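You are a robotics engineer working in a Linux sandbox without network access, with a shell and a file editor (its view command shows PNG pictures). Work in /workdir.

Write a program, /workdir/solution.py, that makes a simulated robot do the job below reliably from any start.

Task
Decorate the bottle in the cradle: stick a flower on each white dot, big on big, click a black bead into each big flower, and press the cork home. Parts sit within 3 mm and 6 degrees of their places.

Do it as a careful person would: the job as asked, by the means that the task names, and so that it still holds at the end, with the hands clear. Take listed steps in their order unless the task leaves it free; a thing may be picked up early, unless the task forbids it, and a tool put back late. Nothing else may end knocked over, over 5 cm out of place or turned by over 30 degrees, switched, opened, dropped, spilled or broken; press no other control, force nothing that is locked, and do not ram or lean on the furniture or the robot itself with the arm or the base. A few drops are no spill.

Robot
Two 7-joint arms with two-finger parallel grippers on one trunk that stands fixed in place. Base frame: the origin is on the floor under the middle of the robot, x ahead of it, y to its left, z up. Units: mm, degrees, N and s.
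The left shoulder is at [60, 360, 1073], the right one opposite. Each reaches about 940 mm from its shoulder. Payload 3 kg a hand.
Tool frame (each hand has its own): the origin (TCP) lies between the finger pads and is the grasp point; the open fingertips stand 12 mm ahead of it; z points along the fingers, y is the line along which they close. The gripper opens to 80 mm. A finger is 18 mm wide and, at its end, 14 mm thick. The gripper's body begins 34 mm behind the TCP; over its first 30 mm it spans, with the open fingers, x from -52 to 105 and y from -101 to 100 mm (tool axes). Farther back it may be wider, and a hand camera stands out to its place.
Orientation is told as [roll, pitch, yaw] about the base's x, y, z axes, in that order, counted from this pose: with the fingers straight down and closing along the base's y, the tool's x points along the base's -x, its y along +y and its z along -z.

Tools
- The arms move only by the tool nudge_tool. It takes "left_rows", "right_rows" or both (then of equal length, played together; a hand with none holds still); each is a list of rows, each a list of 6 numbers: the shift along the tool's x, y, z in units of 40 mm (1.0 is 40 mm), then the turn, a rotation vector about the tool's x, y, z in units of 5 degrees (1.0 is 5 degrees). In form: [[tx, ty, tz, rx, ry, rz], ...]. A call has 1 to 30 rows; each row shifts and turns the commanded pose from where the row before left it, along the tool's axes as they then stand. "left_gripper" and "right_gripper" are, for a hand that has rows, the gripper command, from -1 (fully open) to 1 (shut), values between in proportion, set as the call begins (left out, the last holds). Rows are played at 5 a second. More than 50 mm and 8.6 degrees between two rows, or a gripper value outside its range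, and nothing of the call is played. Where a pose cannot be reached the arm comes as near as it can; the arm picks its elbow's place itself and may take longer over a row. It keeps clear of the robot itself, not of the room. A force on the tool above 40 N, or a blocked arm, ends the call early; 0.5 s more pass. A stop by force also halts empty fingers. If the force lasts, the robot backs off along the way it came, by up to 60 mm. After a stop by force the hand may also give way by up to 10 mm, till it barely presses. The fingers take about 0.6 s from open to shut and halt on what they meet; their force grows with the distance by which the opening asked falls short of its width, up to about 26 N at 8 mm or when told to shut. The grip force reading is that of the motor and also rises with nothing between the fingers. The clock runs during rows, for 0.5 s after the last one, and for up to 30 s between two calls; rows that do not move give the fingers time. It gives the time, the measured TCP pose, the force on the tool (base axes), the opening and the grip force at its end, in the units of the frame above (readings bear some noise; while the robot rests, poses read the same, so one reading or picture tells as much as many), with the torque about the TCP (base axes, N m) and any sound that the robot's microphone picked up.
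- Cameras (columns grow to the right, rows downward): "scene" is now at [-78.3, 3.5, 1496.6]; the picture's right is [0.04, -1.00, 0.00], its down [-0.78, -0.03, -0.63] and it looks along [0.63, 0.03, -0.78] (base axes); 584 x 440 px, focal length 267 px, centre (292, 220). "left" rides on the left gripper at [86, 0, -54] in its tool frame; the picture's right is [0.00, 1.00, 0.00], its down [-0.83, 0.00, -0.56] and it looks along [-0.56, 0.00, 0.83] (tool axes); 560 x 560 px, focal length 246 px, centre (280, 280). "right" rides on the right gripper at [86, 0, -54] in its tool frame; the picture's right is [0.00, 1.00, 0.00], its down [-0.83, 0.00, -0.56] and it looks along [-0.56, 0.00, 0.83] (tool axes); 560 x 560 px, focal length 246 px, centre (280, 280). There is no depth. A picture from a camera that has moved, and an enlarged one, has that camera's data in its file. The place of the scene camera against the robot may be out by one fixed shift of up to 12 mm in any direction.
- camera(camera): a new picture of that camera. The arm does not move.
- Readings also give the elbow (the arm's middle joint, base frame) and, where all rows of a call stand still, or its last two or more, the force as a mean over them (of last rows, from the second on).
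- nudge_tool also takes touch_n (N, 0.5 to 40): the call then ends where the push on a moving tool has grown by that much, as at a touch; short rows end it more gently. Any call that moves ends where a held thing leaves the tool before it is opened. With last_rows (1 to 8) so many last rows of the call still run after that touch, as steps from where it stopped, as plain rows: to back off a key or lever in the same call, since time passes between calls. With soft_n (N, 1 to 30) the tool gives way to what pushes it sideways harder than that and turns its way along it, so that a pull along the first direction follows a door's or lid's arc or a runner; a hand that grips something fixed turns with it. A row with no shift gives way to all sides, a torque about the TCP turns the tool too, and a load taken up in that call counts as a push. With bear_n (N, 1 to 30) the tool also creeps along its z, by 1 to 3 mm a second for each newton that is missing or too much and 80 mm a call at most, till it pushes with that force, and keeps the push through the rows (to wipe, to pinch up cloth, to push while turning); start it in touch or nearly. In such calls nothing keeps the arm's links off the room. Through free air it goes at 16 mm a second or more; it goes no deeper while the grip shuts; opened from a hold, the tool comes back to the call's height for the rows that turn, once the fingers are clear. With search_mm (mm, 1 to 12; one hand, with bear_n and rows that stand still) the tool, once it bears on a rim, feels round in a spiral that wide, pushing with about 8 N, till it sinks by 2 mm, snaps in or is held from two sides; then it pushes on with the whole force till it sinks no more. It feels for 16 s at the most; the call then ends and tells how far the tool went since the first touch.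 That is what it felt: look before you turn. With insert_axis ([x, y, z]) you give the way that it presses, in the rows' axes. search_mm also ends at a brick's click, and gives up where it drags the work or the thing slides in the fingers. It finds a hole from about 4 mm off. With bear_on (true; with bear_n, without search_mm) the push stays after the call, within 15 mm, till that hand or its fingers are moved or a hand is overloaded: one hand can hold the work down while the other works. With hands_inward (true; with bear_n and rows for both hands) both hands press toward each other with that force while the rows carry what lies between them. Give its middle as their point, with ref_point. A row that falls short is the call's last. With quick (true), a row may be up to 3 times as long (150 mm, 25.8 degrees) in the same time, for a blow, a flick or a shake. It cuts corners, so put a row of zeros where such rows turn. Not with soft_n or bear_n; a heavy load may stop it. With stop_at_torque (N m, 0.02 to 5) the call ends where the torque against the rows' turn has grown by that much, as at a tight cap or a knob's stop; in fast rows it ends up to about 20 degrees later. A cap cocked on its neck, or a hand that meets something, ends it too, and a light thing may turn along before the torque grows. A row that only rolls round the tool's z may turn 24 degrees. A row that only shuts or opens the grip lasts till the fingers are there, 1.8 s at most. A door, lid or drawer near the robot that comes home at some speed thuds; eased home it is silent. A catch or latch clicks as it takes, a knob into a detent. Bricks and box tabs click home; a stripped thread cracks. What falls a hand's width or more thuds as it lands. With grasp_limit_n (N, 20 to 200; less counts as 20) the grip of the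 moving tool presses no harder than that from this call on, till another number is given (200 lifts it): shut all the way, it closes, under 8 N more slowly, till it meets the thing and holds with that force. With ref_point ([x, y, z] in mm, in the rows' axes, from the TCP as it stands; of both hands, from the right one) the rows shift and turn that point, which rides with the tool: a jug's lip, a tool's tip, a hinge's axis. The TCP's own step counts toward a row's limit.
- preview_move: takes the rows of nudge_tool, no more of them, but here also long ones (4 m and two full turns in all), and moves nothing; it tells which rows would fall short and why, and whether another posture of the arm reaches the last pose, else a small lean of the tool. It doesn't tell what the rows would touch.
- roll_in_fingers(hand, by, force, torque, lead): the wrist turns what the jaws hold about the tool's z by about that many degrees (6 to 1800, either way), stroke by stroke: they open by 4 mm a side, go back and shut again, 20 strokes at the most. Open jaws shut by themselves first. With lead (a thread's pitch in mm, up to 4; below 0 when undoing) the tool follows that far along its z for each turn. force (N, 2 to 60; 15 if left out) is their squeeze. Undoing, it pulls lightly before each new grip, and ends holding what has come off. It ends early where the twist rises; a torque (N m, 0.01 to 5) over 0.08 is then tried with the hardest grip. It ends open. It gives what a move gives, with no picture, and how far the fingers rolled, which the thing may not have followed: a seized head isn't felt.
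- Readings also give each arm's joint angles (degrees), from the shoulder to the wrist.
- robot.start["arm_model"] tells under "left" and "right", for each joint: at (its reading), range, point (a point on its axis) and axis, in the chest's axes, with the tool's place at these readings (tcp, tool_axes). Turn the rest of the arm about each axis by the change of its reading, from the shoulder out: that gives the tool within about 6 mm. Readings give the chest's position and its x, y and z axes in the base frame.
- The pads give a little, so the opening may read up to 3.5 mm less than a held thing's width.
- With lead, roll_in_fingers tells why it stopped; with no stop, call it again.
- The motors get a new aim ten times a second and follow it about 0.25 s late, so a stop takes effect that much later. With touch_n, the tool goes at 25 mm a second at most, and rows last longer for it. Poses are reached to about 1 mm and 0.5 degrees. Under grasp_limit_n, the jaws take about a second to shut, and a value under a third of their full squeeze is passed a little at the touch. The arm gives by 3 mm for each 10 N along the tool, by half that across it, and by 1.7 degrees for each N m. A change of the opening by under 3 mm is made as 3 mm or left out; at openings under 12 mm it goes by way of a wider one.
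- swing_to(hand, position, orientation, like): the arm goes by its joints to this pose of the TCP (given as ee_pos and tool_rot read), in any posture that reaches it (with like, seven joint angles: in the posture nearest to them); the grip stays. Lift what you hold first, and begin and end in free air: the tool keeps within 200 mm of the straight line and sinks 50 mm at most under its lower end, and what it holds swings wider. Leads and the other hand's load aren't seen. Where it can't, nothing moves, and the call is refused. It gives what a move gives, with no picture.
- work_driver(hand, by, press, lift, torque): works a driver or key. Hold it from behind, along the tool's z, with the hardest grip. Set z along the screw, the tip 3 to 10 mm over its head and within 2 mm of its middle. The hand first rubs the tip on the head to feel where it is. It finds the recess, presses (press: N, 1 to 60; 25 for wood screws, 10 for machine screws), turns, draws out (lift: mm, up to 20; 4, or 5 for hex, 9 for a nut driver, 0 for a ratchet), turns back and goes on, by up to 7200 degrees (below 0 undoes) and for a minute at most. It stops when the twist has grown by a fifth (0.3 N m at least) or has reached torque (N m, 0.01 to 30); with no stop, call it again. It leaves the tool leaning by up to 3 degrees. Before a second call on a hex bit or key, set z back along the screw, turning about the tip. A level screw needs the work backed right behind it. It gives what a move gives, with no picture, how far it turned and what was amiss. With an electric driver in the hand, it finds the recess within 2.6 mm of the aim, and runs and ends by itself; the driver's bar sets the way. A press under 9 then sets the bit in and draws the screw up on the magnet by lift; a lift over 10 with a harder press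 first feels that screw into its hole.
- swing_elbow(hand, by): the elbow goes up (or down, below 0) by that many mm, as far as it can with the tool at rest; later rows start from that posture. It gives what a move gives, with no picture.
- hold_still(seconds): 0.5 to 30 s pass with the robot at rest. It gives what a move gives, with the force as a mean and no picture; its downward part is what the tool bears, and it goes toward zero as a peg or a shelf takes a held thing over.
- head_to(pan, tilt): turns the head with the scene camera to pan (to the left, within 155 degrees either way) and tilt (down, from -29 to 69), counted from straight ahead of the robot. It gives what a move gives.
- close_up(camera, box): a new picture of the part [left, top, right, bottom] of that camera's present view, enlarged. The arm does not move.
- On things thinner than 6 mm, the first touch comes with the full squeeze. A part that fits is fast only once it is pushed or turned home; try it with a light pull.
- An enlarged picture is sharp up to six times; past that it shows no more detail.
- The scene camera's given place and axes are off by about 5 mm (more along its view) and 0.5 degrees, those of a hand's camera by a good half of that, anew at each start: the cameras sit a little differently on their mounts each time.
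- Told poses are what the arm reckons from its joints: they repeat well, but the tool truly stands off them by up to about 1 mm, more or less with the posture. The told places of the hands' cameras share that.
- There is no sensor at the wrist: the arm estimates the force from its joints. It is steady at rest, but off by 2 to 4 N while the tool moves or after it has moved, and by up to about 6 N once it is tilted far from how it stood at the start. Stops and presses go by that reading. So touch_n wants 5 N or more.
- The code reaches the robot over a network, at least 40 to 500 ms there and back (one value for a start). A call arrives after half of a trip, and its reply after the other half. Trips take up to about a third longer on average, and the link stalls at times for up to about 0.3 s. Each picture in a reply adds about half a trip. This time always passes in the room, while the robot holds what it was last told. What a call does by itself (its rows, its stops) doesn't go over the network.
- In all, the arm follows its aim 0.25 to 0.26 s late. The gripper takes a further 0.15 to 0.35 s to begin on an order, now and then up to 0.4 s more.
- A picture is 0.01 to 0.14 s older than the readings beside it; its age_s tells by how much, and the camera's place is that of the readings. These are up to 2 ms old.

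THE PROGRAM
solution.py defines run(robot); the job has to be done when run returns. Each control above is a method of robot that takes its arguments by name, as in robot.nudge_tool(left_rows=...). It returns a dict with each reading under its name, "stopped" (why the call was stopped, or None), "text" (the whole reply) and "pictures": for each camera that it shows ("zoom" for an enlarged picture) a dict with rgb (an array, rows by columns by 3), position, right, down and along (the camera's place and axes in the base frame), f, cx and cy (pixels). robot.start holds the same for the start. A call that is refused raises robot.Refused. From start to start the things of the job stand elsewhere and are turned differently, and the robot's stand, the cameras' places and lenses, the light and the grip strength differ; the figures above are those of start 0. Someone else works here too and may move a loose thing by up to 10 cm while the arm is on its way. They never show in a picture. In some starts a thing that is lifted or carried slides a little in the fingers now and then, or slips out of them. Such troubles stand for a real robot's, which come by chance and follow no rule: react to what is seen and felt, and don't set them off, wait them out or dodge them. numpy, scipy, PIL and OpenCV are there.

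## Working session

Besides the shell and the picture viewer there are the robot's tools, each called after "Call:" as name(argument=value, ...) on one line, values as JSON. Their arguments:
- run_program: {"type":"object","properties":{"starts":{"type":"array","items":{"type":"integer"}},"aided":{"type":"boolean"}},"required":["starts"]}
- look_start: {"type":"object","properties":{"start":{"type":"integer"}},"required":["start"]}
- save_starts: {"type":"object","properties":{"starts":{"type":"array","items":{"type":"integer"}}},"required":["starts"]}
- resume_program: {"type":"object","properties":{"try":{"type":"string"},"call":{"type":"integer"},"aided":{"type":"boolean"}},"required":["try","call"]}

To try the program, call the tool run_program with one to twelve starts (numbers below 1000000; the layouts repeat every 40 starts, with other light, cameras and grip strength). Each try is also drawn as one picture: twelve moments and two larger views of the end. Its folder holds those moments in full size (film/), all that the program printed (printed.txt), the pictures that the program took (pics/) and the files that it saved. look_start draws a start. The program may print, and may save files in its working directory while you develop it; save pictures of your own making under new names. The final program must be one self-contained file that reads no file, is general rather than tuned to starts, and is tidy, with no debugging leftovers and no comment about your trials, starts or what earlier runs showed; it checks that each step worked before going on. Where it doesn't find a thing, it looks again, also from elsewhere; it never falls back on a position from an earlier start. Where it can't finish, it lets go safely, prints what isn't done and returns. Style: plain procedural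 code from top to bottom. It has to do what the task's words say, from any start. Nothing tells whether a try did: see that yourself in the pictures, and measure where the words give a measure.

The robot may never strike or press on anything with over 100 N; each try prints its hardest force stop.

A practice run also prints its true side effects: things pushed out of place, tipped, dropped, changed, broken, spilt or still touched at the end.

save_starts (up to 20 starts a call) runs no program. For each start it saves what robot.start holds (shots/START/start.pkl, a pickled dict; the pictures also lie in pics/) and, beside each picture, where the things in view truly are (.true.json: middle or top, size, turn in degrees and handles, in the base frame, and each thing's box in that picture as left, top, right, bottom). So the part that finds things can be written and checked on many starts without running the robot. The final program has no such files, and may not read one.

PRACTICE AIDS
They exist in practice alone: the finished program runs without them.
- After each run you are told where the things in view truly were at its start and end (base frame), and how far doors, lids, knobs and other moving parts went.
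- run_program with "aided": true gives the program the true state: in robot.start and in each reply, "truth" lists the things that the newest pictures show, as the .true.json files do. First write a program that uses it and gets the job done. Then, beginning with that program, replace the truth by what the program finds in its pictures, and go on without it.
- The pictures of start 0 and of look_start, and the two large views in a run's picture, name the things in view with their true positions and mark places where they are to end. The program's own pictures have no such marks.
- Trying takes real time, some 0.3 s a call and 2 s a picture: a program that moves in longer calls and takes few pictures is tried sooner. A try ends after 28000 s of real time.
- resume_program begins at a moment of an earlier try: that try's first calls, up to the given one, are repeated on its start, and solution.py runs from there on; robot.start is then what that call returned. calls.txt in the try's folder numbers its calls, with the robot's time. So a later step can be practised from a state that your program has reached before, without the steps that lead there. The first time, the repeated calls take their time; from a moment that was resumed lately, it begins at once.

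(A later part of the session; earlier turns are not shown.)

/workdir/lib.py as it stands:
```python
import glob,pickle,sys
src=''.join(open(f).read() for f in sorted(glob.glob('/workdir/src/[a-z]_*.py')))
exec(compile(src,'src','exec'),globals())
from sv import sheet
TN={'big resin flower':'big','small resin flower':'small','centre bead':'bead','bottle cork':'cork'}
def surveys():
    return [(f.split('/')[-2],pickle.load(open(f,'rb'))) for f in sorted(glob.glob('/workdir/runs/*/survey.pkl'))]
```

Call:
run_program(starts=[0,3,4], aided=true)

```text
start 0: the program ran to its end; ended at 1627 s after 1087 calls; force stops 0; side effects: none; picture: runs/033_start0/film.png
truly, at the start (base frame, mm): big resin flower middle [434.0, 65.0, 773.0], turned -110.0 degrees; big resin flower middle [834.0, -210.0, 764.0], turned -100.0 degrees; big resin flower middle [586.0, -82.0, 773.0], turned 13.0 degrees; small resin flower middle [520.0, 219.0, 773.0], turned -60.0 degrees; small resin flower middle [628.0, -184.0, 773.0], turned 162.0 degrees; small resin flower middle [747.0, -103.0, 775.0], turned 62.0 degrees; centre bead middle [475.0, 232.0, 775.0], turned -119.0 degrees; centre bead middle [486.0, -60.0, 775.0], turned 107.0 degrees; bottle cork middle [408.0, 234.0, 785.0], turned -134.0 degrees; fan vanes middle [715.0, 474.0, 959.0], turned to 0.0 degrees (shut 0.0, open 180.0); stem-painted bottle middle [560.0, 76.0, 791.0], turned 45.0 degrees; test card middle [537.0, 340.0, 760.0], turned -40.0 degrees; flower project board middle [559.0, 36.0, 776.0], turned -45.0 degrees; banding wheel plate middle [785.0, 304.0, 809.0], turned to -0.0 degrees (shut 0.0, open 180.0); money plant middle [860.0, 74.0, 842.0], turned -45.0 degrees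; banding wheel middle [785.0, 304.0, 777.0], turned -45.0 degrees
truly, at the end (base frame, mm): big resin flower middle [434.0, 65.0, 773.0], turned -110.0 degrees; big resin flower middle [834.0, -210.0, 764.0], turned -100.0 degrees; big resin flower middle [586.0, -83.0, 773.0], turned 13.0 degrees; small resin flower middle [613.0, 65.0, 817.0], turned -19.0 degrees; small resin flower middle [628.0, -184.0, 773.0], turned 162.0 degrees; small resin flower middle [747.0, -103.0, 775.0], turned 62.0 degrees; centre bead middle [475.0, 232.0, 775.0], turned -119.0 degrees; centre bead middle [486.0, -60.0, 775.0], turned 107.0 degrees; bottle cork middle [409.0, 234.0, 785.0], turned -135.0 degrees; stem-painted bottle middle [559.0, 79.0, 791.0], turned 46.0 degrees; flower project board middle [559.0, 35.0, 776.0], turned -45.0 degrees; test card middle [537.0, 340.0, 760.0], turned -40.0 degrees; money plant middle [860.0, 74.0, 842.0], turned -45.0 degrees; plant jar middle [841.0, 74.0, 804.0], turned -45.0 degrees; banding wheel plate middle [785.0, 304.0, 809.0], turned to -0.0 degrees (shut 0.0, open 180.0); banding wheel middle [785.0, 304.0, 777.0], turned -45.0 degrees
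truly, parts that move: fan vanes turns from 0 (shut) to 180 (open) degrees: 0 at the start, 0 to 0 on the way, 0 at the end; banding wheel plate turns from 0 (shut) to 180 (open) degrees: -0 at the start, -0 to -0 on the way, -0 at the end; ink pad lid turns from 0 (shut) to 150 (open) degrees: -0 at the start, -0 to -0 on the way, -0 at the end; fan speed dial turns from 0 (shut) to 120 (open) degrees: 0 at the start, 0 to 0 on the way, 0 at the end

start 3: the program ran to its end; ended at 1325 s after 1091 calls; force stops 0; side effects: none; picture: runs/033_start3/film.png
truly, at the start (base frame, mm): big resin flower middle [627.0, -200.0, 773.0], turned 169.0 degrees; big resin flower middle [763.0, -122.0, 773.0], turned 127.0 degrees; big resin flower middle [800.0, -155.0, 775.0], turned -22.0 degrees; small resin flower middle [590.0, -178.0, 764.0], turned 106.0 degrees; small resin flower middle [604.0, -138.0, 773.0], turned -61.0 degrees; small resin flower middle [718.0, -252.0, 773.0], turned 176.0 degrees; centre bead middle [600.0, 116.0, 775.0], turned -83.0 degrees; centre bead middle [472.0, 85.0, 775.0], turned -130.0 degrees; centre bead middle [460.0, 141.0, 775.0], turned 122.0 degrees; bottle cork middle [515.0, 128.0, 785.0], turned -134.0 degrees; flower project board middle [665.0, -70.0, 776.0], turned -45.0 degrees; test card middle [643.0, 234.0, 760.0], turned -40.0 degrees; stem-painted bottle middle [666.0, -30.0, 791.0], turned 45.0 degrees; fan vanes middle [821.0, 368.0, 959.0], turned to 0.0 degrees (shut 0.0, open 180.0)
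truly, at the end (base frame, mm): big resin flower middle [628.0, -200.0, 773.0], turned 169.0 degrees; big resin flower middle [763.0, -122.0, 773.0], turned 127.0 degrees; big resin flower middle [800.0, -154.0, 775.0], turned -22.0 degrees; small resin flower middle [590.0, -178.0, 764.0], turned 106.0 degrees; small resin flower middle [719.0, -41.0, 817.0], turned -97.0 degrees; small resin flower middle [718.0, -252.0, 773.0], turned 176.0 degrees; centre bead middle [604.0, 114.0, 775.0], turned -28.0 degrees; centre bead middle [472.0, 82.0, 775.0], turned -101.0 degrees; centre bead middle [457.0, 141.0, 775.0], turned -172.0 degrees; bottle cork middle [515.0, 128.0, 785.0], turned -134.0 degrees; stem-painted bottle middle [667.0, -28.0, 791.0], turned 45.0 degrees; flower project board middle [665.0, -70.0, 776.0], turned -45.0 degrees; test card middle [643.0, 234.0, 760.0], turned -40.0 degrees; money plant middle [967.0, -32.0, 842.0], turned -45.0 degrees; plant jar middle [947.0, -32.0, 804.0], turned -45.0 degrees; rubber stamp middle [502.0, 573.0, 856.0], turned -35.0 degrees
truly, parts that move: fan vanes turns from 0 (shut) to 180 (open) degrees: 0 at the start, 0 to 0 on the way, 0 at the end; ink pad lid turns from 0 (shut) to 150 (open) degrees: -0 at the start, -0 to -0 on the way, -0 at the end; banding wheel plate turns from 0 (shut) to 180 (open) degrees: -0 at the start, -0 to -0 on the way, -0 at the end

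start 4: the program ran to its end; ended at 1353 s after 1097 calls; force stops 0; side effects: none; picture: runs/033_start4/film.png
truly, at the start (base frame, mm): big resin flower middle [718.0, -107.0, 774.0], turned -85.0 degrees; big resin flower middle [900.0, -261.0, 764.0], turned -56.0 degrees; big resin flower middle [702.0, -224.0, 774.0], turned 49.0 degrees; small resin flower middle [583.0, -81.0, 773.0], turned -54.0 degrees; small resin flower middle [805.0, -63.0, 773.0], turned -108.0 degrees; small resin flower middle [617.0, -225.0, 764.0], turned 79.0 degrees; centre bead middle [509.0, 214.0, 775.0], turned 24.0 degrees; centre bead middle [652.0, -256.0, 766.0], turned 79.0 degrees; bottle cork middle [479.0, 163.0, 785.0], turned -135.0 degrees; stem-painted bottle middle [631.0, 5.0, 791.0], turned 45.0 degrees; test card middle [608.0, 269.0, 760.0], turned -40.0 degrees; flower project board middle [629.0, -35.0, 776.0], turned -45.0 degrees; fan vanes middle [786.0, 403.0, 959.0], turned to 0.0 degrees (shut 0.0, open 180.0); banding wheel plate middle [856.0, 233.0, 809.0], turned to -0.0 degrees (shut 0.0, open 180.0); money plant middle [931.0, 3.0, 842.0], turned -45.0 degrees; banding wheel middle [856.0, 233.0, 777.0], turned -45.0 degrees
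truly, at the end (base frame, mm): big resin flower middle [718.0, -106.0, 774.0], turned -85.0 degrees; big resin flower middle [900.0, -261.0, 764.0], turned -56.0 degrees; big resin flower middle [702.0, -224.0, 774.0], turned 49.0 degrees; small resin flower middle [682.0, -3.0, 817.0], turned -61.0 degrees; small resin flower middle [806.0, -62.0, 773.0], turned -108.0 degrees; small resin flower middle [617.0, -225.0, 764.0], turned 79.0 degrees; centre bead middle [345.0, 94.0, 775.0], turned -100.0 degrees; centre bead middle [513.0, 214.0, 775.0], turned -12.0 degrees; centre bead middle [652.0, -256.0, 766.0], turned 79.0 degrees; bottle cork middle [480.0, 164.0, 785.0], turned -134.0 degrees; stem-painted bottle middle [630.0, 9.0, 791.0], turned 47.0 degrees; flower project board middle [630.0, -35.0, 776.0], turned -45.0 degrees; money plant middle [931.0, 3.0, 842.0], turned -45.0 degrees; plant jar middle [911.0, 3.0, 804.0], turned -45.0 degrees; rubber stamp middle [467.0, 608.0, 856.0], turned -35.0 degrees; test card middle [608.0, 269.0, 760.0], turned -40.0 degrees
truly, parts that move: fan vanes turns from 0 (shut) to 180 (open) degrees: 0 at the start, 0 to 0 on the way, 0 at the end; banding wheel plate turns from 0 (shut) to 180 (open) degrees: -0 at the start, -0 to -0 on the way, -0 at the end; ink pad lid turns from 0 (shut) to 150 (open) degrees: -0 at the start, -0 to -0 on the way, -0 at the end
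```

```bash
cd /workdir; for s in 0 3 4; do echo == $s; cat runs/033_start$s/out.txt | sed 's/^ *//; s/dir([^)]*) //; s/ q0.*//; s/moved/m/; s/slid/s/'; done
```

```text
== 0
t3 back l put(0.6,0.6) xv1.0 felt(-0.5,-0.4,12.2) loose n5 m 1.8 s 2.3 f1 from(-0.2,1.9)
t6 back l put(-0.6,-0.3) xv1.0 felt(0.9,-0.7,13.3) STUCK n4 m 1.9 s 0.5 f2 from(1.3,0.7)
t10 back l put(0.4,0.4) xv1.0 felt(-1.5,2.3,12.1) STUCK n5 m 1.7 s 0.5 f0 from(0.8,1.2)
edge back l put(0.7,0.8) xv0.9 felt(0.1,-0.1,13.9) loose n3 m 1.6 s 1.5 f0 from(0.1,1.2)
g0 back l put(2.0,1.5)  loose n4 m 1.4 s 1.8 f-0 from(1.7,1.9)
gin back l put(0.4,0.3)  loose n5 m 1.9 s 2.0 f1 from(0.0,0.6)
gout back l put(0.5,0.5)  loose n4 m 1.5 s 1.7 f0 from(0.3,0.9)
t3 front l put(-1.4,0.7) xv-1.0 felt(-0.2,-0.2,12.9) loose n5 m 2.3 s 2.4 f1 from(-1.2,0.9)
t6 front l put(-0.2,-0.1) xv1.0 felt(-3.2,1.5,13.7) STUCK n5 m 2.2 s 0.5 f1 from(0.4,-0.4)
t10 front l put(-0.1,1.0) xv-1.0 felt(-0.4,0.4,12.2) loose n5 m 2.4 s 2.6 f-0 from(-0.1,1.0)
edge front l put(-0.7,0.3) xv-0.9 felt(0.7,0.2,13.2) loose n4 m 2.0 s 1.6 f-1 from(-1.1,0.2)
g0 front l put(-0.2,0.3)  loose n4 m 2.0 s 2.2 f-0 from(-0.6,0.5)
gin front l put(0.5,-0.5)  loose n4 m 3.0 s 3.0 f-0 from(0.0,-0.3)
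gout front l put(0.7,0.6)  loose n4 m 3.0 s 3.2 f-0 from(0.2,0.7)
t3 back l put(-0.3,0.4) xv1.0 felt(-0.5,-0.1,13.1) loose n4 m 1.6 s 1.8 f-0 from(-0.9,1.3)
t6 back l put(0.7,0.4) xv1.0 felt(-0.2,1.0,12.1) loose n3 m 1.7 s 1.7 f0 from(0.6,1.0)
t10 back l put(-0.4,0.7) xv1.0 felt(-0.1,-0.2,11.9) loose n4 m 2.3 s 2.3 f-1 from(-0.4,1.8)
edge back l put(-0.4,0.5) xv0.9 felt(-0.2,0.1,12.8) loose n4 m 1.3 s 1.5 f1 from(-0.4,0.9)
g0 back l put(1.1,1.4)  loose n5 m 1.7 s 1.7 f-0 from(1.1,1.5)
gin back l put(0.5,1.1)  loose n3 m 2.5 s 2.8 f0 from(0.1,1.3)
gout back l put(0.3,1.2)  loose n4 m 1.5 s 1.9 f-0 from(-0.1,1.5)
== 3
t10 front r put(0.0,0.4) xv1.0 felt(-2.2,-2.0,13.0) STUCK n4 m 1.6 s 0.3 f3 from(0.5,-0.1)
edge front r put(0.4,-1.1) xv0.9 felt(-0.9,-1.0,12.5) loose n4 m 1.4 s 1.7 f1 from(1.0,-2.4)
g0 front r put(0.5,1.0)  loose n5 m 1.7 s 1.8 f1 from(0.9,0.6)
gin front r put(0.1,0.9)  loose n4 m 1.4 s 1.4 f2 from(0.6,0.5)
gout front r put(0.8,1.7)  loose n4 m 1.8 s 1.7 f-1 from(1.3,1.3)
t3 front r put(0.6,-0.2) xv1.0 felt(-2.2,-1.8,13.3) STUCK n5 m 2.0 s 0.4 f1 from(1.0,-0.6)
t6 front r put(0.4,-0.6) xv1.0 felt(-1.6,-0.4,12.6) STUCK n4 m 1.7 s 0.1 f3 from(0.8,-1.1)
t10 back r put(0.4,-0.1) xv-1.0 felt(-1.9,-0.6,13.2) STUCK n4 m 1.9 s 0.1 f2 from(-0.0,0.4)
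edge back r put(0.7,-0.5) xv-0.9 felt(1.0,1.3,12.8) loose n5 m 2.2 s 2.2 f-0 from(0.6,0.2)
g0 back r put(-0.2,0.5)  loose n3 m 1.4 s 1.3 f1 from(0.1,0.4)
gin back r put(0.2,0.4)  loose n4 m 1.4 s 1.5 f-1 from(0.4,0.1)
gout back r put(0.6,1.6)  loose n5 m 1.8 s 2.2 f1 from(0.9,1.4)
t3 back r put(-0.6,-0.6) xv-1.0 felt(-0.7,-1.0,13.9) STUCK n5 m 2.4 s 0.6 f0 from(-0.3,0.5)
t6 back r put(-0.1,0.0) xv-1.0 felt(-1.5,-0.1,12.2) STUCK n4 m 2.1 s 0.1 f1 from(-0.5,0.1)
t10 back r put(-0.4,-0.7) xv-1.0 felt(-1.9,-2.5,12.5) STUCK n4 m 1.4 s 0.3 f2 from(-0.9,-0.7)
edge back r put(-0.2,-0.7) xv-0.9 felt(2.8,1.7,12.6) loose n3 m 2.1 s 2.3 f0 from(-1.3,-0.3)
g0 back r put(0.4,1.1)  loose n3 m 1.6 s 1.6 f-1 from(0.0,0.6)
gin back r put(0.9,0.2)  loose n3 m 1.5 s 1.7 f-1 from(0.5,-0.2)
gout back r put(0.3,0.2)  loose n3 m 1.7 s 1.5 f-1 from(0.0,-0.2)
t3 back r put(-0.3,-0.5) xv-1.0 felt(-1.4,-0.6,12.6) STUCK n5 m 1.3 s 0.0 f4 from(-0.7,-0.2)
t6 back r put(-0.3,-0.5) xv-1.0 felt(-0.2,0.4,13.1) STUCK n4 m 2.3 s 0.2 f1 from(-0.6,0.6)
== 4
g0 back r put(0.2,1.2)  loose n3 m 1.5 s 1.2 f-0 from(0.5,1.0)
gin back r put(0.5,-0.1)  loose n5 m 1.8 s 1.7 f-1 from(0.8,-0.4)
gout back r put(0.0,1.2)  loose n4 m 1.4 s 1.8 f-2 from(0.3,1.0)
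t3 back r put(-0.4,0.0) xv-1.0 felt(-0.3,2.2,12.7) loose n4 m 2.0 s 2.1 f1 from(-1.5,-0.3)
t6 back r put(0.3,0.2) xv-1.0 felt(-2.2,-1.3,13.2) STUCK n4 m 2.0 s 0.4 f4 from(0.6,0.5)
t10 back r put(0.3,-0.0) xv-1.0 felt(-0.6,-1.7,13.4) STUCK n4 m 1.9 s 0.3 f0 from(0.6,0.6)
edge back r put(-0.1,0.0) xv-0.9 felt(0.3,-0.5,13.6) loose n3 m 1.5 s 1.5 f1 from(-1.2,-0.7)
g0 front r put(1.2,1.5)  loose n4 m 1.9 s 2.0 f-0 from(1.9,1.3)
gin front r put(0.3,-0.4)  loose n5 m 2.5 s 2.3 f1 from(0.8,-0.7)
gout front r put(0.3,-0.5)  loose n4 m 1.6 s 1.8 f-0 from(-0.1,-0.8)
t3 front r put(1.3,-0.7) xv1.0 felt(-0.4,-0.9,14.5) loose n3 m 1.3 s 1.1 f-1 from(1.7,-1.5)
t6 front r put(0.1,0.1) xv1.0 felt(-2.0,-0.6,13.9) STUCK n5 m 1.4 s 0.5 f3 from(1.2,-0.6)
t10 front r put(0.1,-0.5) xv1.0 felt(-1.5,-1.2,13.2) STUCK n5 m 1.8 s 0.2 f1 from(-0.2,-0.9)
edge front r put(1.0,0.2) xv0.9 felt(0.4,-0.1,14.7) loose n4 m 2.4 s 2.0 f4 from(0.8,0.1)
g0 back r put(0.0,-0.7)  loose n4 m 2.5 s 2.1 f0 from(-0.4,-1.0)
gin back r put(0.9,-0.3)  loose n5 m 1.8 s 2.2 f2 from(1.3,-0.5)
gout back r put(0.4,1.4)  loose n3 m 1.3 s 0.8 f0 from(0.7,1.3)
t3 back r put(0.7,-0.4) xv-1.0 felt(0.9,-1.3,12.9) loose n4 m 2.1 s 1.9 f0 from(1.3,-0.7)
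t6 back r put(-0.6,-0.3) xv-1.0 felt(-0.7,-0.3,12.6) STUCK n6 m 3.0 s 0.7 f2 from(-0.4,0.1)
t10 back r put(0.0,-0.3) xv-1.0 felt(-0.3,-2.6,12.3) STUCK n5 m 1.5 s 0.3 f2 from(-0.3,-0.2)
edge back r put(0.1,-0.3) xv-0.9 felt(-1.0,-0.4,13.6) STUCK n5 m 1.9 s 0.4 f2 from(0.2,0.0)
```

```bash
cd /workdir; cat src/e_bottle.py; cat t17.py | head -20
```

```text
# ---------------------------------------------------------------- the bottle and the cameras

def blue_patches(view, least):
    red, green, blue = smooth_colours(view)
    mask = (blue > 1.6 * red + 12) & (blue > 1.2 * green)
    return blobs(cv2.morphologyEx(mask.astype(np.uint8), cv2.MORPH_CLOSE, np.ones((3, 3))), least)


def white_patches(view, patch):
    """The white patches that lie within a blue one."""
    red, green, blue = smooth_colours(view)
    body = filled(view, patch)
    white = body & (red > 0.72 * blue) & (blue > 0.8 * red) & (red > 0.5 * np.median(blue[body]))
    return blobs(white, max(6, len(patch) / 400))


def dot_count(view, patch):
    """How many filled ellipses of white a blue patch has."""
    count = 0
    for spot in white_patches(view, patch):
        long, short = np.sqrt(np.linalg.eigvalsh(np.cov(spot.T)))[::-1]
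        count += long < 3 * short and abs(len(spot) / (4 * np.pi * long * short) - 1) < 0.05
    return count


def fit_bottle(view, patch):
    """The level bottle that best fills a blue patch."""
    ray = rays_of(view, patch.mean(0))
    distance = view["f"] * np.sqrt(15000 / filled(view, patch).sum())
    guesses = [{"kind": "bottle", "centre": view["eye"] + ray * distance, "axes": turn(UP * yaw)}
               for yaw in range(0, 360, 45)]
    fits = [fit_shape(guess, [outline_of(view, patch)], (500,) * 3, (0.01, 0.01, 500), soft=2)
            for guess in guesses]
    return min(fits, key=lambda fit: fit["misfit"])


def find_bottle():
    """Look round with the head for the blue bottle that has white dots."""
    robot = state["robot"]
    pan, tilt = robot.start["head pan, tilt"]
    for aim in [None, (pan - 20, tilt), (pan + 20, tilt), (0, 35), (0, 65), (-45, 50), (45, 50)]:
        if aim:
            robot.head_to(pan=aim[0], tilt=aim[1])
        scene = picture("scene")
        size = scene["rgb"].shape[1::-1]
        for patch in blue_patches(scene, 80)[:5]:
            view = enlarged("scene", patch.mean(0), 0.7 * np.ptp(patch, axis=0).max(), size)
            for body in blue_patches(view, 3000)[:2]:
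                if dot_count(view, body) >= 3:
                    bottle = fit_bottle(view, body)
                    if bottle["misfit"] < 4:
                        return bottle
    raise Trouble("the bottle with the white dots was not found")


def dots_in(view, patch, height):
    """Centre and radius of each white dot that a view shows, on a level plane."""
    red = smooth_colours(view)[0]
    dots = []
    for spot in white_patches(view, patch):
        points = on_level(view, spot, height)
        radius = np.sqrt(2 * points[:, :2].var(0).sum())
        if 4 < radius < 14:
            centre, radius, seen = find_circle(view, red, points.mean(0), radius, 2.5)
            if seen > 0.7:
                dots.append((centre, radius))
    return dots


def notch_pixels(view):
    """The two black notches between the shut finger pads, or None."""
    shade = cv2.GaussianBlur(np.log(view["rgb"].mean(2) + 6), (0, 0), 3)
    pits = np.minimum(*[cv2.morphologyEx(shade, cv2.MORPH_BLACKHAT, np.ones(size))
                        for size in ((1, 25), (25, 1))])
    spots = blobs(pits > max(0.2, 0.4 * pits.max()), 12)
    spots = [(spot.mean(0), sample(pits, spot.mean(0)[None, None])[0, 0]) for spot in spots]
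    expected = pixels_of(view, view["pose"][:3] + PAD_NOTCHES @ axes_of(view["pose"]).T)
    apart = expected[1, 1] - expected[0, 1]
    pairs = [(depth_a * depth_b, np.array([a, b])) for a, depth_a in spots for b, depth_b in spots
             if abs(a[0] - b[0]) < 8 and 0.82 < (b[1] - a[1]) / apart < 1.25]
    return max(pairs, key=lambda pair: pair[0])[1] if pairs else None


def calibration_views(hand):
    """Views of the bottle from above and from well-spread sides."""
    views = []
    for aside in (0, 38, 38, 38):
        sights = [view["axes"][:, 2] for view in views] or [-UP]
        if face(hand, from_bench(UP * BOTTLE_TOP), 230, sights, aside):
            views.append(close_up(hand, from_bench([0, 0, 0]), 135))
    return views


def calibrate(hand):
    """Find how the hand's camera truly sits, and with it the bottle and its dots."""
    arm = state[hand]
    arm["mount"] = np.zeros(9)
    views = calibration_views(hand)
    if len(views) < 2:
        return False
    set_opening(hand, 0)
    shut = enlarged(hand, [280, 380], 55)
    notches = notch_pixels(shut)
    views = [view for view in views if blue_patches(view, 3000)]
    patches = [blue_patches(view, 3000)[0] for view in views]
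    if len(views) < 2:
        return False
    offset = np.mean([view["pose"][:3] + axes_of(view["pose"]) @ CAMERA_PLACE - view["eye"]
                      for view in views + [shut]], 0)

    outlines = [outline_of(view, patch) for view, patch in zip(views, patches)]
    bottle = fit_shape(state["bench"], outlines)
    height = bottle["centre"][2] + BOTTLE_TOP
    dots, sightings = [], []
    for view, patch in zip(views, patches):
        for centre, radius in dots_in(view, patch, height):
            near = [k for k, dot in enumerate(dots) if np.linalg.norm(dot[0] - centre) < 16]
            if not near:
                dots.append((centre, radius))
            sightings.append((view, pixels_of(view, centre), near[0] if near else len(dots) - 1))

    def residuals(x):
        mount = np.r_[x[:6], offset]
        centres = np.c_[x[7:].reshape(-1, 2), np.full(len(dots), x[6])]
        errors = [(pixels_of(remounted(view, mount), centres[k]) - pixel) / scale_at(view, centres[k])
                  for view, pixel, k in sightings]
        if notches is not None:
            marks = shut["pose"][:3] + PAD_NOTCHES @ axes_of(shut["pose"]).T
            errors += list(3 * (pixels_of(remounted(shut, mount), marks) - notches)
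                           / scale_at(shut, marks[0]))
        return np.r_[np.ravel(errors), x[:3] / 30, x[3:6]]

    if len(sightings) < 8:
        return False
    x = np.r_[np.zeros(6), height, np.ravel([dot[0][:2] for dot in dots])]
    x = least_squares(residuals, x, loss="soft_l1", f_scale=0.5).x
    if np.median(np.abs(residuals(x))) > 0.6:
        return False
    arm["mount"] = np.r_[x[:6], offset]
    outlines = [dict(line, view=remounted(line["view"], arm["mount"])) for line in outlines]
    bottle["centre"][2] = x[6] - BOTTLE_TOP
    bottle = fit_shape(bottle, outlines, (50, 50, 0.01))
    print(hand, 'misfit', bottle["misfit"])  # DEV
    if bottle["misfit"] > 1.5:
        return False
    state["bench"] = state["bottle"] = arm["bench"] = bottle
    arm["dots"] = [{"centre": np.r_[x[7 + 2 * k:9 + 2 * k], x[6]], "radius": dot[1]}
                   for k, dot in enumerate(dots) if sum(s[2] == k for s in sightings) >= 2]
    white = np.median([view["rgb"][int(pixel[1]), int(pixel[0])] for view, pixel, _ in sightings], 0)
    arm["white"] = white / white[1]
    print(hand, 'mount', arm["mount"].round(2), 'res %.2f' % np.median(np.abs(residuals(x))), 'n', len(sightings), notches is not None, 'bench', arm["bench"]["centre"].round(1), 'yaw %.2f' % np.degrees(np.arctan2(*arm["bench"]["axes"][1::-1, 0])), 'misfit %.2f' % arm["bench"]["misfit"])  # DEV
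    return True


from lib import *
import os
def load(f):
    d=pickle.load(open(f,'rb')); v=d['view']; v['rgb']=cv2.imdecode(v['png'],1); 
    state.update(bench=d['bench'],bottle=d['bench'],loose=[],seats=[]); state[v['camera']]=dict(white=d['white'],pose=v['pose'],opening=v['opening'],held=d.get('held'))
    return d,v
def tr(d,kind,c):
    T=[t for t in d['truth'] if FAMILY.get(TN.get(t['name']))==FAMILY[kind]]
    return min(T,key=lambda t:np.linalg.norm(np.array(t['centre'])-c)) if T else None
if __name__=='__main__':
  ims=[]
  for f in sorted(glob.glob('runs/*/d_*held.pkl')):
    d,v=load(f); h=d['held']
    if h['kind']!=sys.argv[1]: continue
    p=in_room(h,v['pose']); t=tr(d,h['kind'],p['centre'])
    pointing = unit(h["axes"][:, 2] * [1, 0, 1]); sq=Rotation.align_vectors([pointing], [h["axes"][:, 2]])[0].as_matrix() @ h["axes"]
    p=in_room(dict(h,axes=sq),v['pose'])
    im=v['rgb'].copy()
    rings={'bead':[(3.4,6),(5.8,3.5),(5.8,-3.3)],'cork':[(13.8,9.5),(15.9,7.5),(15.9,-8.5),(8.5,-25.5)]}[h['kind']]
    for q in pixels_of(v,revolved(rings,40)@p['axes'].T+p['centre']): cv2.circle(im,tuple(int(a) for a in q),1,(255,0,0),-1)
```

```bash
cd /workdir; wc -l src/*.py dev/*.py; cat mk.sh; cat src/a_head.py src/b_motion.py
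```

```text
    63 src/a_head.py
   346 src/b_motion.py
   127 src/c_vision.py
    79 src/d_shapes.py
   154 src/e_bottle.py
   124 src/f_parts.py
   207 src/g_find.py
   178 src/h_plan.py
   204 src/i_act.py
   234 src/j_job.py
    36 dev/base.py
    31 dev/ex1.py
    17 dev/ex10.py
    36 dev/ex11.py
    40 dev/ex12.py
    51 dev/ex13.py
    69 dev/ex14.py
    33 dev/ex15.py
    24 dev/ex16.py
    56 dev/ex17.py
    24 dev/ex18.py
    20 dev/ex19.py
    18 dev/ex2.py
    22 dev/ex3.py
    31 dev/ex4.py
    37 dev/ex5.py
    16 dev/ex6.py
    56 dev/ex7.py
     9 dev/ex8.py
     9 dev/ex9.py
   142 dev/exlib.py
    11 dev/full.py
     8 dev/h5.py
    44 dev/tools.py
  2556 total
#!/bin/bash
cd /workdir; L=dev/exlib.py; [ "$1" = full ] && L=""; cat src/[a-j]_*.py dev/tools.py $L dev/$1.py > solution.py; python3 -m pyflakes solution.py 2>/dev/null; python3 -m py_compile solution.py
"""Decorate the bottle in the cradle: flowers on the dots, beads in the big flowers, cork home.

Units are mm, degrees, N and s. A tool pose is [x, y, z, roll, pitch, yaw] in the base frame,
with the yaw counted on past half a turn, as the wrist winds up. The bench frame has its origin
in the middle of the bottle, u from the neck to the bottom, v to the back of the table, z up.
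"""
import cv2
import numpy as np
from scipy.linalg import block_diag
from scipy.optimize import least_squares
from scipy.spatial.transform import Rotation

HANDS = ("left", "right")
UP = np.array([0.0, 0.0, 1.0])
STILL = [0.0] * 6
FINGERS_DOWN = np.diag([-1.0, 1.0, -1.0])
SHOULDERS = {"left": np.array([60, 360, 1073]), "right": np.array([60, -360, 1073])}
PARKED = {"left": [330, 480, 1130, 0, 0, 0], "right": [330, -480, 1130, 0, 0, 0]}

# The hand, in the tool frame.
CAMERA_PLACE = np.array([86.0, 0.0, -54.0])
CAMERA_SIGHT = np.array([-0.562, 0.0, 0.827])
PAD_NOTCHES = np.array([[8.75, 0.0, 3.4], [0.0, 0.0, -5.35]])
PAD_HALF_WIDTH = 9.0
FINGERTIP = 12.0

# The work, in the bench frame. An obstacle is a column: u from, u to, v from, v to, how far
# it reaches out beyond that, and its top.
BOTTLE_TOP = 22.0
BOARD_TOP = -22.0
TABLE_TOP = -31.0
MOUTH = -102.5
TABLE = [-2000, 2000, -2000, 2000, 0, TABLE_TOP]
BOARD = [-272, 328, -150, 90, 0, BOARD_TOP]
SHEET = [155, 305, -105, 45, 0, BOARD_TOP + 1.5]
RACK = [-242, -112, -120, -90, 0, -14]
BOTTLE = [[-25, 73, -22, 22, 30, 15], [-25, 75, -22, 22, 24, BOTTLE_TOP],
          [-92, -55, -19, 19, 0, 19], [MOUTH, -92, -14, 14, 0, 15]]
CRADLE = [-18, 82, -65, 65, 0, -6]
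END_STOP = [103, 118, -40, 40, 0, 2]
GROUND = [TABLE, BOARD, SHEET, RACK, CRADLE, END_STOP] + BOTTLE
CORK_REST = [-236, -203, -16, 25, 0, -17]
CLUTTER = [[100, 460, 140, 900, 0, 135], [-400, 900, 225, 900, 0, 45], [-345, -95, 285, 900, 0, 280],
           [570, 900, 90, 900, 0, 100], [-900, -380, 120, 900, 0, 230]]
FIXTURES = GROUND + [CORK_REST] + CLUTTER
WORK_AREA = [[-310, 530, -178, 130, 0, 0], [-310, 100, 130, 190, 0, 0]]

FAMILY = {"big": "flower", "small": "flower", "bead": "bead", "cork": "cork"}
NAMES = {"big": "big flower", "small": "small flower", "bead": "bead", "cork": "cork"}
# How far below its origin a part bears on its seat, and how far short of it the grip may leave it.
SHOULDER = {"big": 4.5, "small": 4.5, "bead": 3.9, "cork": 9.5}
MAY_STOP_SHORT = {"big": 0.1, "small": 0.1, "bead": 3.2, "cork": 6.0}
# Half the length and half the width of the patch where a pad touches a part.
CONTACT = {"big": (3.3, 5), "small": (3.3, 3.2), "bead": (3.3, 1.5), "cork": (7, 4)}
SURE = 1.3

state = {}


class Trouble(Exception):
    """A step did not work out."""


# ---------------------------------------------------------------- geometry

def unit(vector):
    return vector / np.linalg.norm(vector, axis=-1, keepdims=True)


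def turn(rotation_vector):
    """Rotation matrix of a rotation vector in degrees."""
    return Rotation.from_rotvec(rotation_vector, degrees=True).as_matrix()


def angle_between(a, b):
    return np.degrees(np.arccos(np.clip(unit(a) @ unit(b), -1, 1)))


def cheapest(costs, count):
    """The places of the lowest costs, leaving out the infinite ones."""
    return [k for k in np.argsort(costs)[:count] if np.isfinite(costs[k])]


def axes_of(poses):
    """Tool axes, as columns, of one pose or of a list of poses."""
    angles = np.asarray(poses, float)[..., 3:]
    return Rotation.from_euler("xyz", angles, degrees=True).as_matrix() @ FINGERS_DOWN


def angles_of(axes):
    """Roll, pitch and yaw of tool axes."""
    turned = axes @ FINGERS_DOWN
    return np.degrees(np.stack([np.arctan2(turned[..., 2, 1], turned[..., 2, 2]),
                                -np.arcsin(turned[..., 2, 0].clip(-1, 1)),
                                np.arctan2(turned[..., 1, 0], turned[..., 0, 0])], -1))


def pose_with(point, in_tool, roll, pitch, yaw):
    """The pose with these angles that brings a point of the tool frame to a point in the room."""
    pose = np.array([0, 0, 0, roll, pitch, yaw], float)
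    pose[:3] = point - axes_of(pose) @ in_tool
    return pose


def shifted(pose, shift):
    return np.asarray(pose, float) + np.r_[shift, 0, 0, 0]


def to_bench(points):
    return (points - state["bench"]["centre"]) @ state["bench"]["axes"]


def from_bench(points):
    return np.asarray(points, float) @ state["bench"]["axes"].T + state["bench"]["centre"]


def path_through(poses, step, swing):
    """Poses along straight legs, at most `step` mm and `swing` degrees apart."""
    path = [np.asarray(poses[0], float)]
    for goal in poses[1:]:
        leg = goal - path[-1]
        count = np.ceil(max(np.linalg.norm(leg[:3]) / step, np.linalg.norm(leg[3:]) / swing))
        path += list(np.linspace(path[-1], goal, int(count) + 1)[1:])


# ---------------------------------------------------------------- reach and clearance

def arm_chain(hand, joints):
    """Joint points, joint axes, TCP and tool axes for rows of joint angles."""
    start = state["robot"].start
    model = start["arm_model"][hand]
    axes = np.tile(np.array(start["chest axes"]).T, (len(joints), 1, 1))
    origin = np.tile(start["chest position"], (len(joints), 1))
    points, lines = [], []
    for k, (point, axis) in enumerate(zip(model["point"], model["axis"])):
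        points.append(axes @ point + origin)
        lines.append(axes @ axis)
        axes = axes @ turn(np.outer(joints[:, k] - model["at"][k], axis))
        origin = points[-1] - axes @ point
    tool_axes = Rotation.from_matrix(np.array(model["tool_axes"]).T).as_matrix()
    return np.stack(points, 1), np.stack(lines, 1), axes @ model["tcp"] + origin, axes @ tool_axes


def strain(hand, poses):
    """How awkward each pose is for the arm: near 0 when easy, infinite when out of reach."""
    start = state["robot"].start
    model = start["arm_model"][hand]
    low, high = np.array(model["range"]).T
    low[3] = 38
    middle, half = (low + high) / 2, (high - low) / 2
    first = np.r_[start[hand + "_ee_pos"], start[hand + "_tool_rot"]]
    joints = np.tile(model["at"], (len(poses), 1))
    for share in np.r_[np.linspace(0.05, 1, 20), np.ones(12)]:
        aim = first + share * (poses - first)
        points, lines, tcp, axes = arm_chain(hand, joints)
        twist = Rotation.from_matrix(axes_of(aim) @ axes.transpose(0, 2, 1)).as_rotvec()
        error = np.c_[(aim[:, :3] - tcp) / 300, twist]
        slopes = np.concatenate([np.cross(lines, tcp[:, None] - points) / 300, lines], 2)
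        inverse = slopes @ np.linalg.inv(slopes.transpose(0, 2, 1) @ slopes + 1e-3 * np.eye(6))
        relax = -0.25 * ((joints - middle) / half) ** 9
        error_left = error - np.einsum("njk,nj->nk", slopes, relax)
        change = np.degrees(relax + np.einsum("njk,nk->nj", inverse, error_left))
        joints = np.clip(joints + np.clip(change, -25, 25), low, high)
    slack = np.minimum(joints - low, high - joints).min(1)
    wrist = to_bench(points[:, 4])[:, None]
    fine = (np.abs(error).max(1) < 0.01) & (slack > 6) & (gap_to(wrist, FIXTURES)[:, 0] > 70)
    return np.where(fine, 12 / slack.clip(1), np.inf)


def block(xs, ys, zs, radius):
    """Balls (x, y, z, radius) on a grid."""
    return np.stack(np.meshgrid(xs, ys, zs, [radius]), -1).reshape(-1, 4)


def fingertips(opening):
    """The ends of the fingers as balls without a radius, in the tool frame."""
    across = np.outer([-1, 1], opening / 2 + np.array([0, 7, 14])).ravel()
    return block(np.linspace(-1, 1, 5) * PAD_HALF_WIDTH, across, [FINGERTIP, 4, -4], 0)


def hand_balls(opening):
    """The hand as balls in the tool frame."""
    roots = np.outer([-1, 1], opening / 2 + np.array([8, 21])).ravel()
    across = np.linspace(-96, 96, 17)
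    return np.vstack([
        fingertips(opening),
        block([-6, 6], roots, [-20, -29], 8),
        block([-13, 0, 13], across, [-41], 11),
        block([-22, 22], across, [-56, -74, -92], 14),
        block([-47, -35], [-14, 0, 14], [-53, -69, -85], 13),
        block([95], [0], [-68], 26),
        block([50, 70], [0], [-80], 19),
        block([0], [0], [-135, -175, -215], 60),
        block([50], [50], [-135], 38)])


def gap_beside(points, column):
    """Level distance from points of the bench frame to a column, below 0 within it."""
    u0, u1, v0, v1, beyond, _ = column
    u = np.maximum(u0 - points[..., 0], points[..., 0] - u1)
    v = np.maximum(v0 - points[..., 1], points[..., 1] - v1)
    return np.hypot(u.clip(0), v.clip(0)) + np.maximum(u, v).clip(max=0) - beyond


def gap_to(points, columns):
    """Distance from points of the bench frame to the nearest column, below 0 inside one."""
    nearest = np.full(points.shape[:-1], np.inf)
    for column in columns:
        beside, above = gap_beside(points, column), points[..., 2] - column[5]
        gap = np.hypot(beside.clip(0), above.clip(0)) + np.maximum(beside, above).clip(max=0)
        nearest = np.minimum(nearest, gap)
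    return nearest


def ground_under(points, columns, margin=0):
    """The highest top of the columns that lie under points of the bench frame."""
    return np.max([np.where(gap_beside(points, column) <= margin, column[5], -np.inf)
                   for column in columns], 0)


def screened(points, eye):
    """Which points the bottle, its cradle or the board hide from an eye."""
    sights = unit(eye - points)[..., None, :] * np.array([3, 7, 12, 18, 25, 33, 45, 60])[:, None]
    return gap_to(to_bench(points[..., None, :] + sights), GROUND[1:]).min(-1) < -1.2


def carried(poses, points):
    """Points of the tool frame in the room, for each pose."""
    poses = np.asarray(poses)
    return points @ np.swapaxes(axes_of(poses), -1, -2) + poses[..., None, :3]


def clearance(poses, opening, columns):
    """The least gap between the hand and the columns, for each pose."""
    balls = hand_balls(opening)
    return (gap_to(to_bench(carried(poses, balls[:, :3])), columns) - balls[:, 3]).min(1)


def fitted():
    """The parts that are in their seats."""
    return [seat["part"] for seat in state["seats"] if seat["part"]]


def obstacles(but=None):
    """The fixtures and a round column for every known part, but for the one named."""
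    columns = list(FIXTURES)
    for part in state["loose"] + fitted():
        if part is not but and part["sure"] > SURE:
            points = to_bench(points_of(part))
            u, v, _ = (points.min(0) + points.max(0)) / 2
            columns.append([u, u, v, v, np.hypot(*(points[:, :2] - [u, v]).T).max(), points[:, 2].max()])
    return columns


# ---------------------------------------------------------------- moving

def note(reply, hand=None, yaw_near=0.0):
    """Keep the readings of a reply."""
    for side in HANDS:
        arm = state[side]
        pose = np.r_[reply[side + "_ee_pos"], reply[side + "_tool_rot"]]
        near = yaw_near if side == hand else arm["pose"][5]
        pose[5] += 360 * round((near - pose[5]) / 360)
        arm["pose"] = pose
        arm["opening"] = reply[side + "_opening"]
        arm["force"] = np.array(reply[side + "_wrist_force"])
    state["snapped"] |= "snap" in str(reply.get("heard"))


def rows_along(path):
    axes = axes_of(path)
    shifts = np.einsum("nji,nj->ni", axes[:-1], np.diff(path[:, :3], axis=0))
    turns = Rotation.from_matrix(axes[:-1].transpose(0, 2, 1) @ axes[1:]).as_rotvec(degrees=True)
    return np.c_[shifts / 40, turns / 5].tolist()


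def play(hand, rows, yaw_near=None, opening=None, **options):
    """One call of nudge_tool. Tells why it stopped early, or None."""
    if opening is not None:
        options[hand + "_gripper"] = float(np.clip(1 - opening / 40, -1, 1))
    reply = state["robot"].nudge_tool(**{hand + "_rows": rows}, **options)
    note(reply, hand, state[hand]["pose"][5] if yaw_near is None else yaw_near)
    heard(reply)  # DEV
    return reply["stopped"]


def go(hand, poses, step=40, **options):
    """Move through the poses along straight legs. Tells why it stopped early, or None."""
    path = path_through([state[hand]["pose"]] + list(poses), step, 8)
    for first in range(0, len(path) - 1, 28):
        piece = path[first:first + 29]
        piece[0] = state[hand]["pose"] if first == 0 else piece[0]
        rest = [STILL] * 2 if first + 29 >= len(path) else []
        stopped = play(hand, rows_along(piece) + rest, piece[:, 5].mean(), **options)
        if stopped:
            return stopped
    return None


def set_opening(hand, opening):
    play(hand, [STILL] * 4, opening=opening)


def in_reach(hand, poses):
    """Ask the robot whether it can follow these legs from where it stands."""
    path = path_through([state[hand]["pose"]] + list(poses), 150, 25)
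    if len(path) > 31:
        path = path_through([state[hand]["pose"]] + list(poses), 400, 60)
    try:
        reply = state["robot"].preview_move(**{hand + "_rows": rows_along(path)})
    except state["robot"].Refused:
        return False
    WHY.append(' '.join(reply["text"].split())[:260])  # DEV
    return "every row is in reach" in reply["text"]


def route(hand, goal, opening, drawn_in):
    """Legs to a pose, as low over the obstacles as is safe, or None.

    On the way the hand is drawn in toward its shoulder by so many mm, where it turns freely;
    a hand that holds a part stays over the table.
    """
    start, columns = state[hand]["pose"], obstacles()
    ends = clearance(np.array([start, goal]), opening, columns).min()
    for level in (-100, 20, 55, 80, 110, 150, 210, 280):
        legs = [shifted(pose, UP * max(0, from_bench(UP * level)[2] - pose[2]))
                for pose in (start, goal)]
        if drawn_in:
            ways = [shifted(pose, drawn_in * unit((SHOULDERS[hand] - pose[:3]) * [1, 1, 0]))
                    for pose in legs]
            if state[hand]["held"]:
                ways = [np.r_[from_bench(np.maximum(to_bench(way[:3]), [-260, -135, -99])), way[3:]]
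                        for way in ways]
            legs[1:1] = ways
        if clearance(path_through(legs, 12, 6), opening, columns).min() > 14:
            whole = path_through([start] + legs + [goal], 12, 6)
            if clearance(whole, opening, columns).min() > min(ends, 3) - 1:
                return legs + [goal]
    return None


def move(hand, poses, **options):
    """Move through the poses, where nothing should stop the hand."""
    stopped = go(hand, poses, **options)
    if stopped:
        raise Trouble(f"the {hand} arm was stopped: {stopped}")


def travel(hand, goal, opening=None, then=()):
    """Go to a pose over the obstacles, if it and the poses after it can be reached."""
    arm = state[hand]
    for drawn_in in (0, 90, 200, -100):
        legs = route(hand, goal, max(arm["opening"], opening or 0), drawn_in)
        WHY[:] = ['no route']  # DEV
        if legs and in_reach(hand, legs + list(then)):
            move(hand, legs, opening=opening)
            if np.abs(goal - arm["pose"]).max() > 1.5:
                move(hand, [goal])
            if np.abs(goal - arm["pose"]).max() >= 3: print('    x missed', (goal - arm["pose"]).round(1))  # DEV
            return np.abs(goal - arm["pose"]).max() < 3
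        print('    x', hand, drawn_in, arm["pose"].round().astype(int), goal.round().astype(int), WHY[-1])  # DEV
    return False


def effort(hand, poses):
    """A cost for the way from where the hand stands to each pose."""
    change = poses - state[hand]["pose"]
    return np.linalg.norm(change[:, :3], axis=1) / 600 + np.linalg.norm(change[:, 3:], axis=1) / 200


def park(hand):
    """Take the hand up and back to its own side, out of the other one's way."""
    goal = np.array(PARKED[hand], float)
    for _ in range(3):
        pose = state[hand]["pose"]
        if np.abs(goal - pose).max() < 10:
            return
        raised = shifted(pose, UP * np.clip(980 - pose[2], 0, 120))
        inward = np.r_[450, pose[1], max(raised[2], 1050), 0, 0, pose[5] / 2]
        ways = [[raised, inward, goal], [raised, goal], [inward, goal], [goal]]
        way = next((way for way in ways if in_reach(hand, way)), ways[0])
        go(hand, way)
    if np.abs(goal - state[hand]["pose"]).max() > 10:
        raise Trouble(f"the {hand} arm did not get out of the way")


def other_hand(hand):
    return HANDS[1 - HANDS.index(hand)]


def follow(bottle):
    """Carry the seats and the parts in them along to where the bottle now lies."""
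    old, state["bottle"] = state["bottle"], bottle
    change = bottle["axes"] @ old["axes"].T
    for thing in state["seats"] + fitted():
        thing["centre"] = bottle["centre"] + change @ (thing["centre"] - old["centre"])
        thing["axes"] = change @ thing["axes"]


def make_room_for(hand):
    """Park the other hand, and go by this one's own measure of the bench."""
    park(other_hand(hand))
    state["busy"] = hand
    own = state[hand].get("bench", state["bench"])
    follow(dict(state["bottle"], centre=state["bottle"]["centre"] + own["centre"] - state["bench"]["centre"]))
    state["bench"] = own
```

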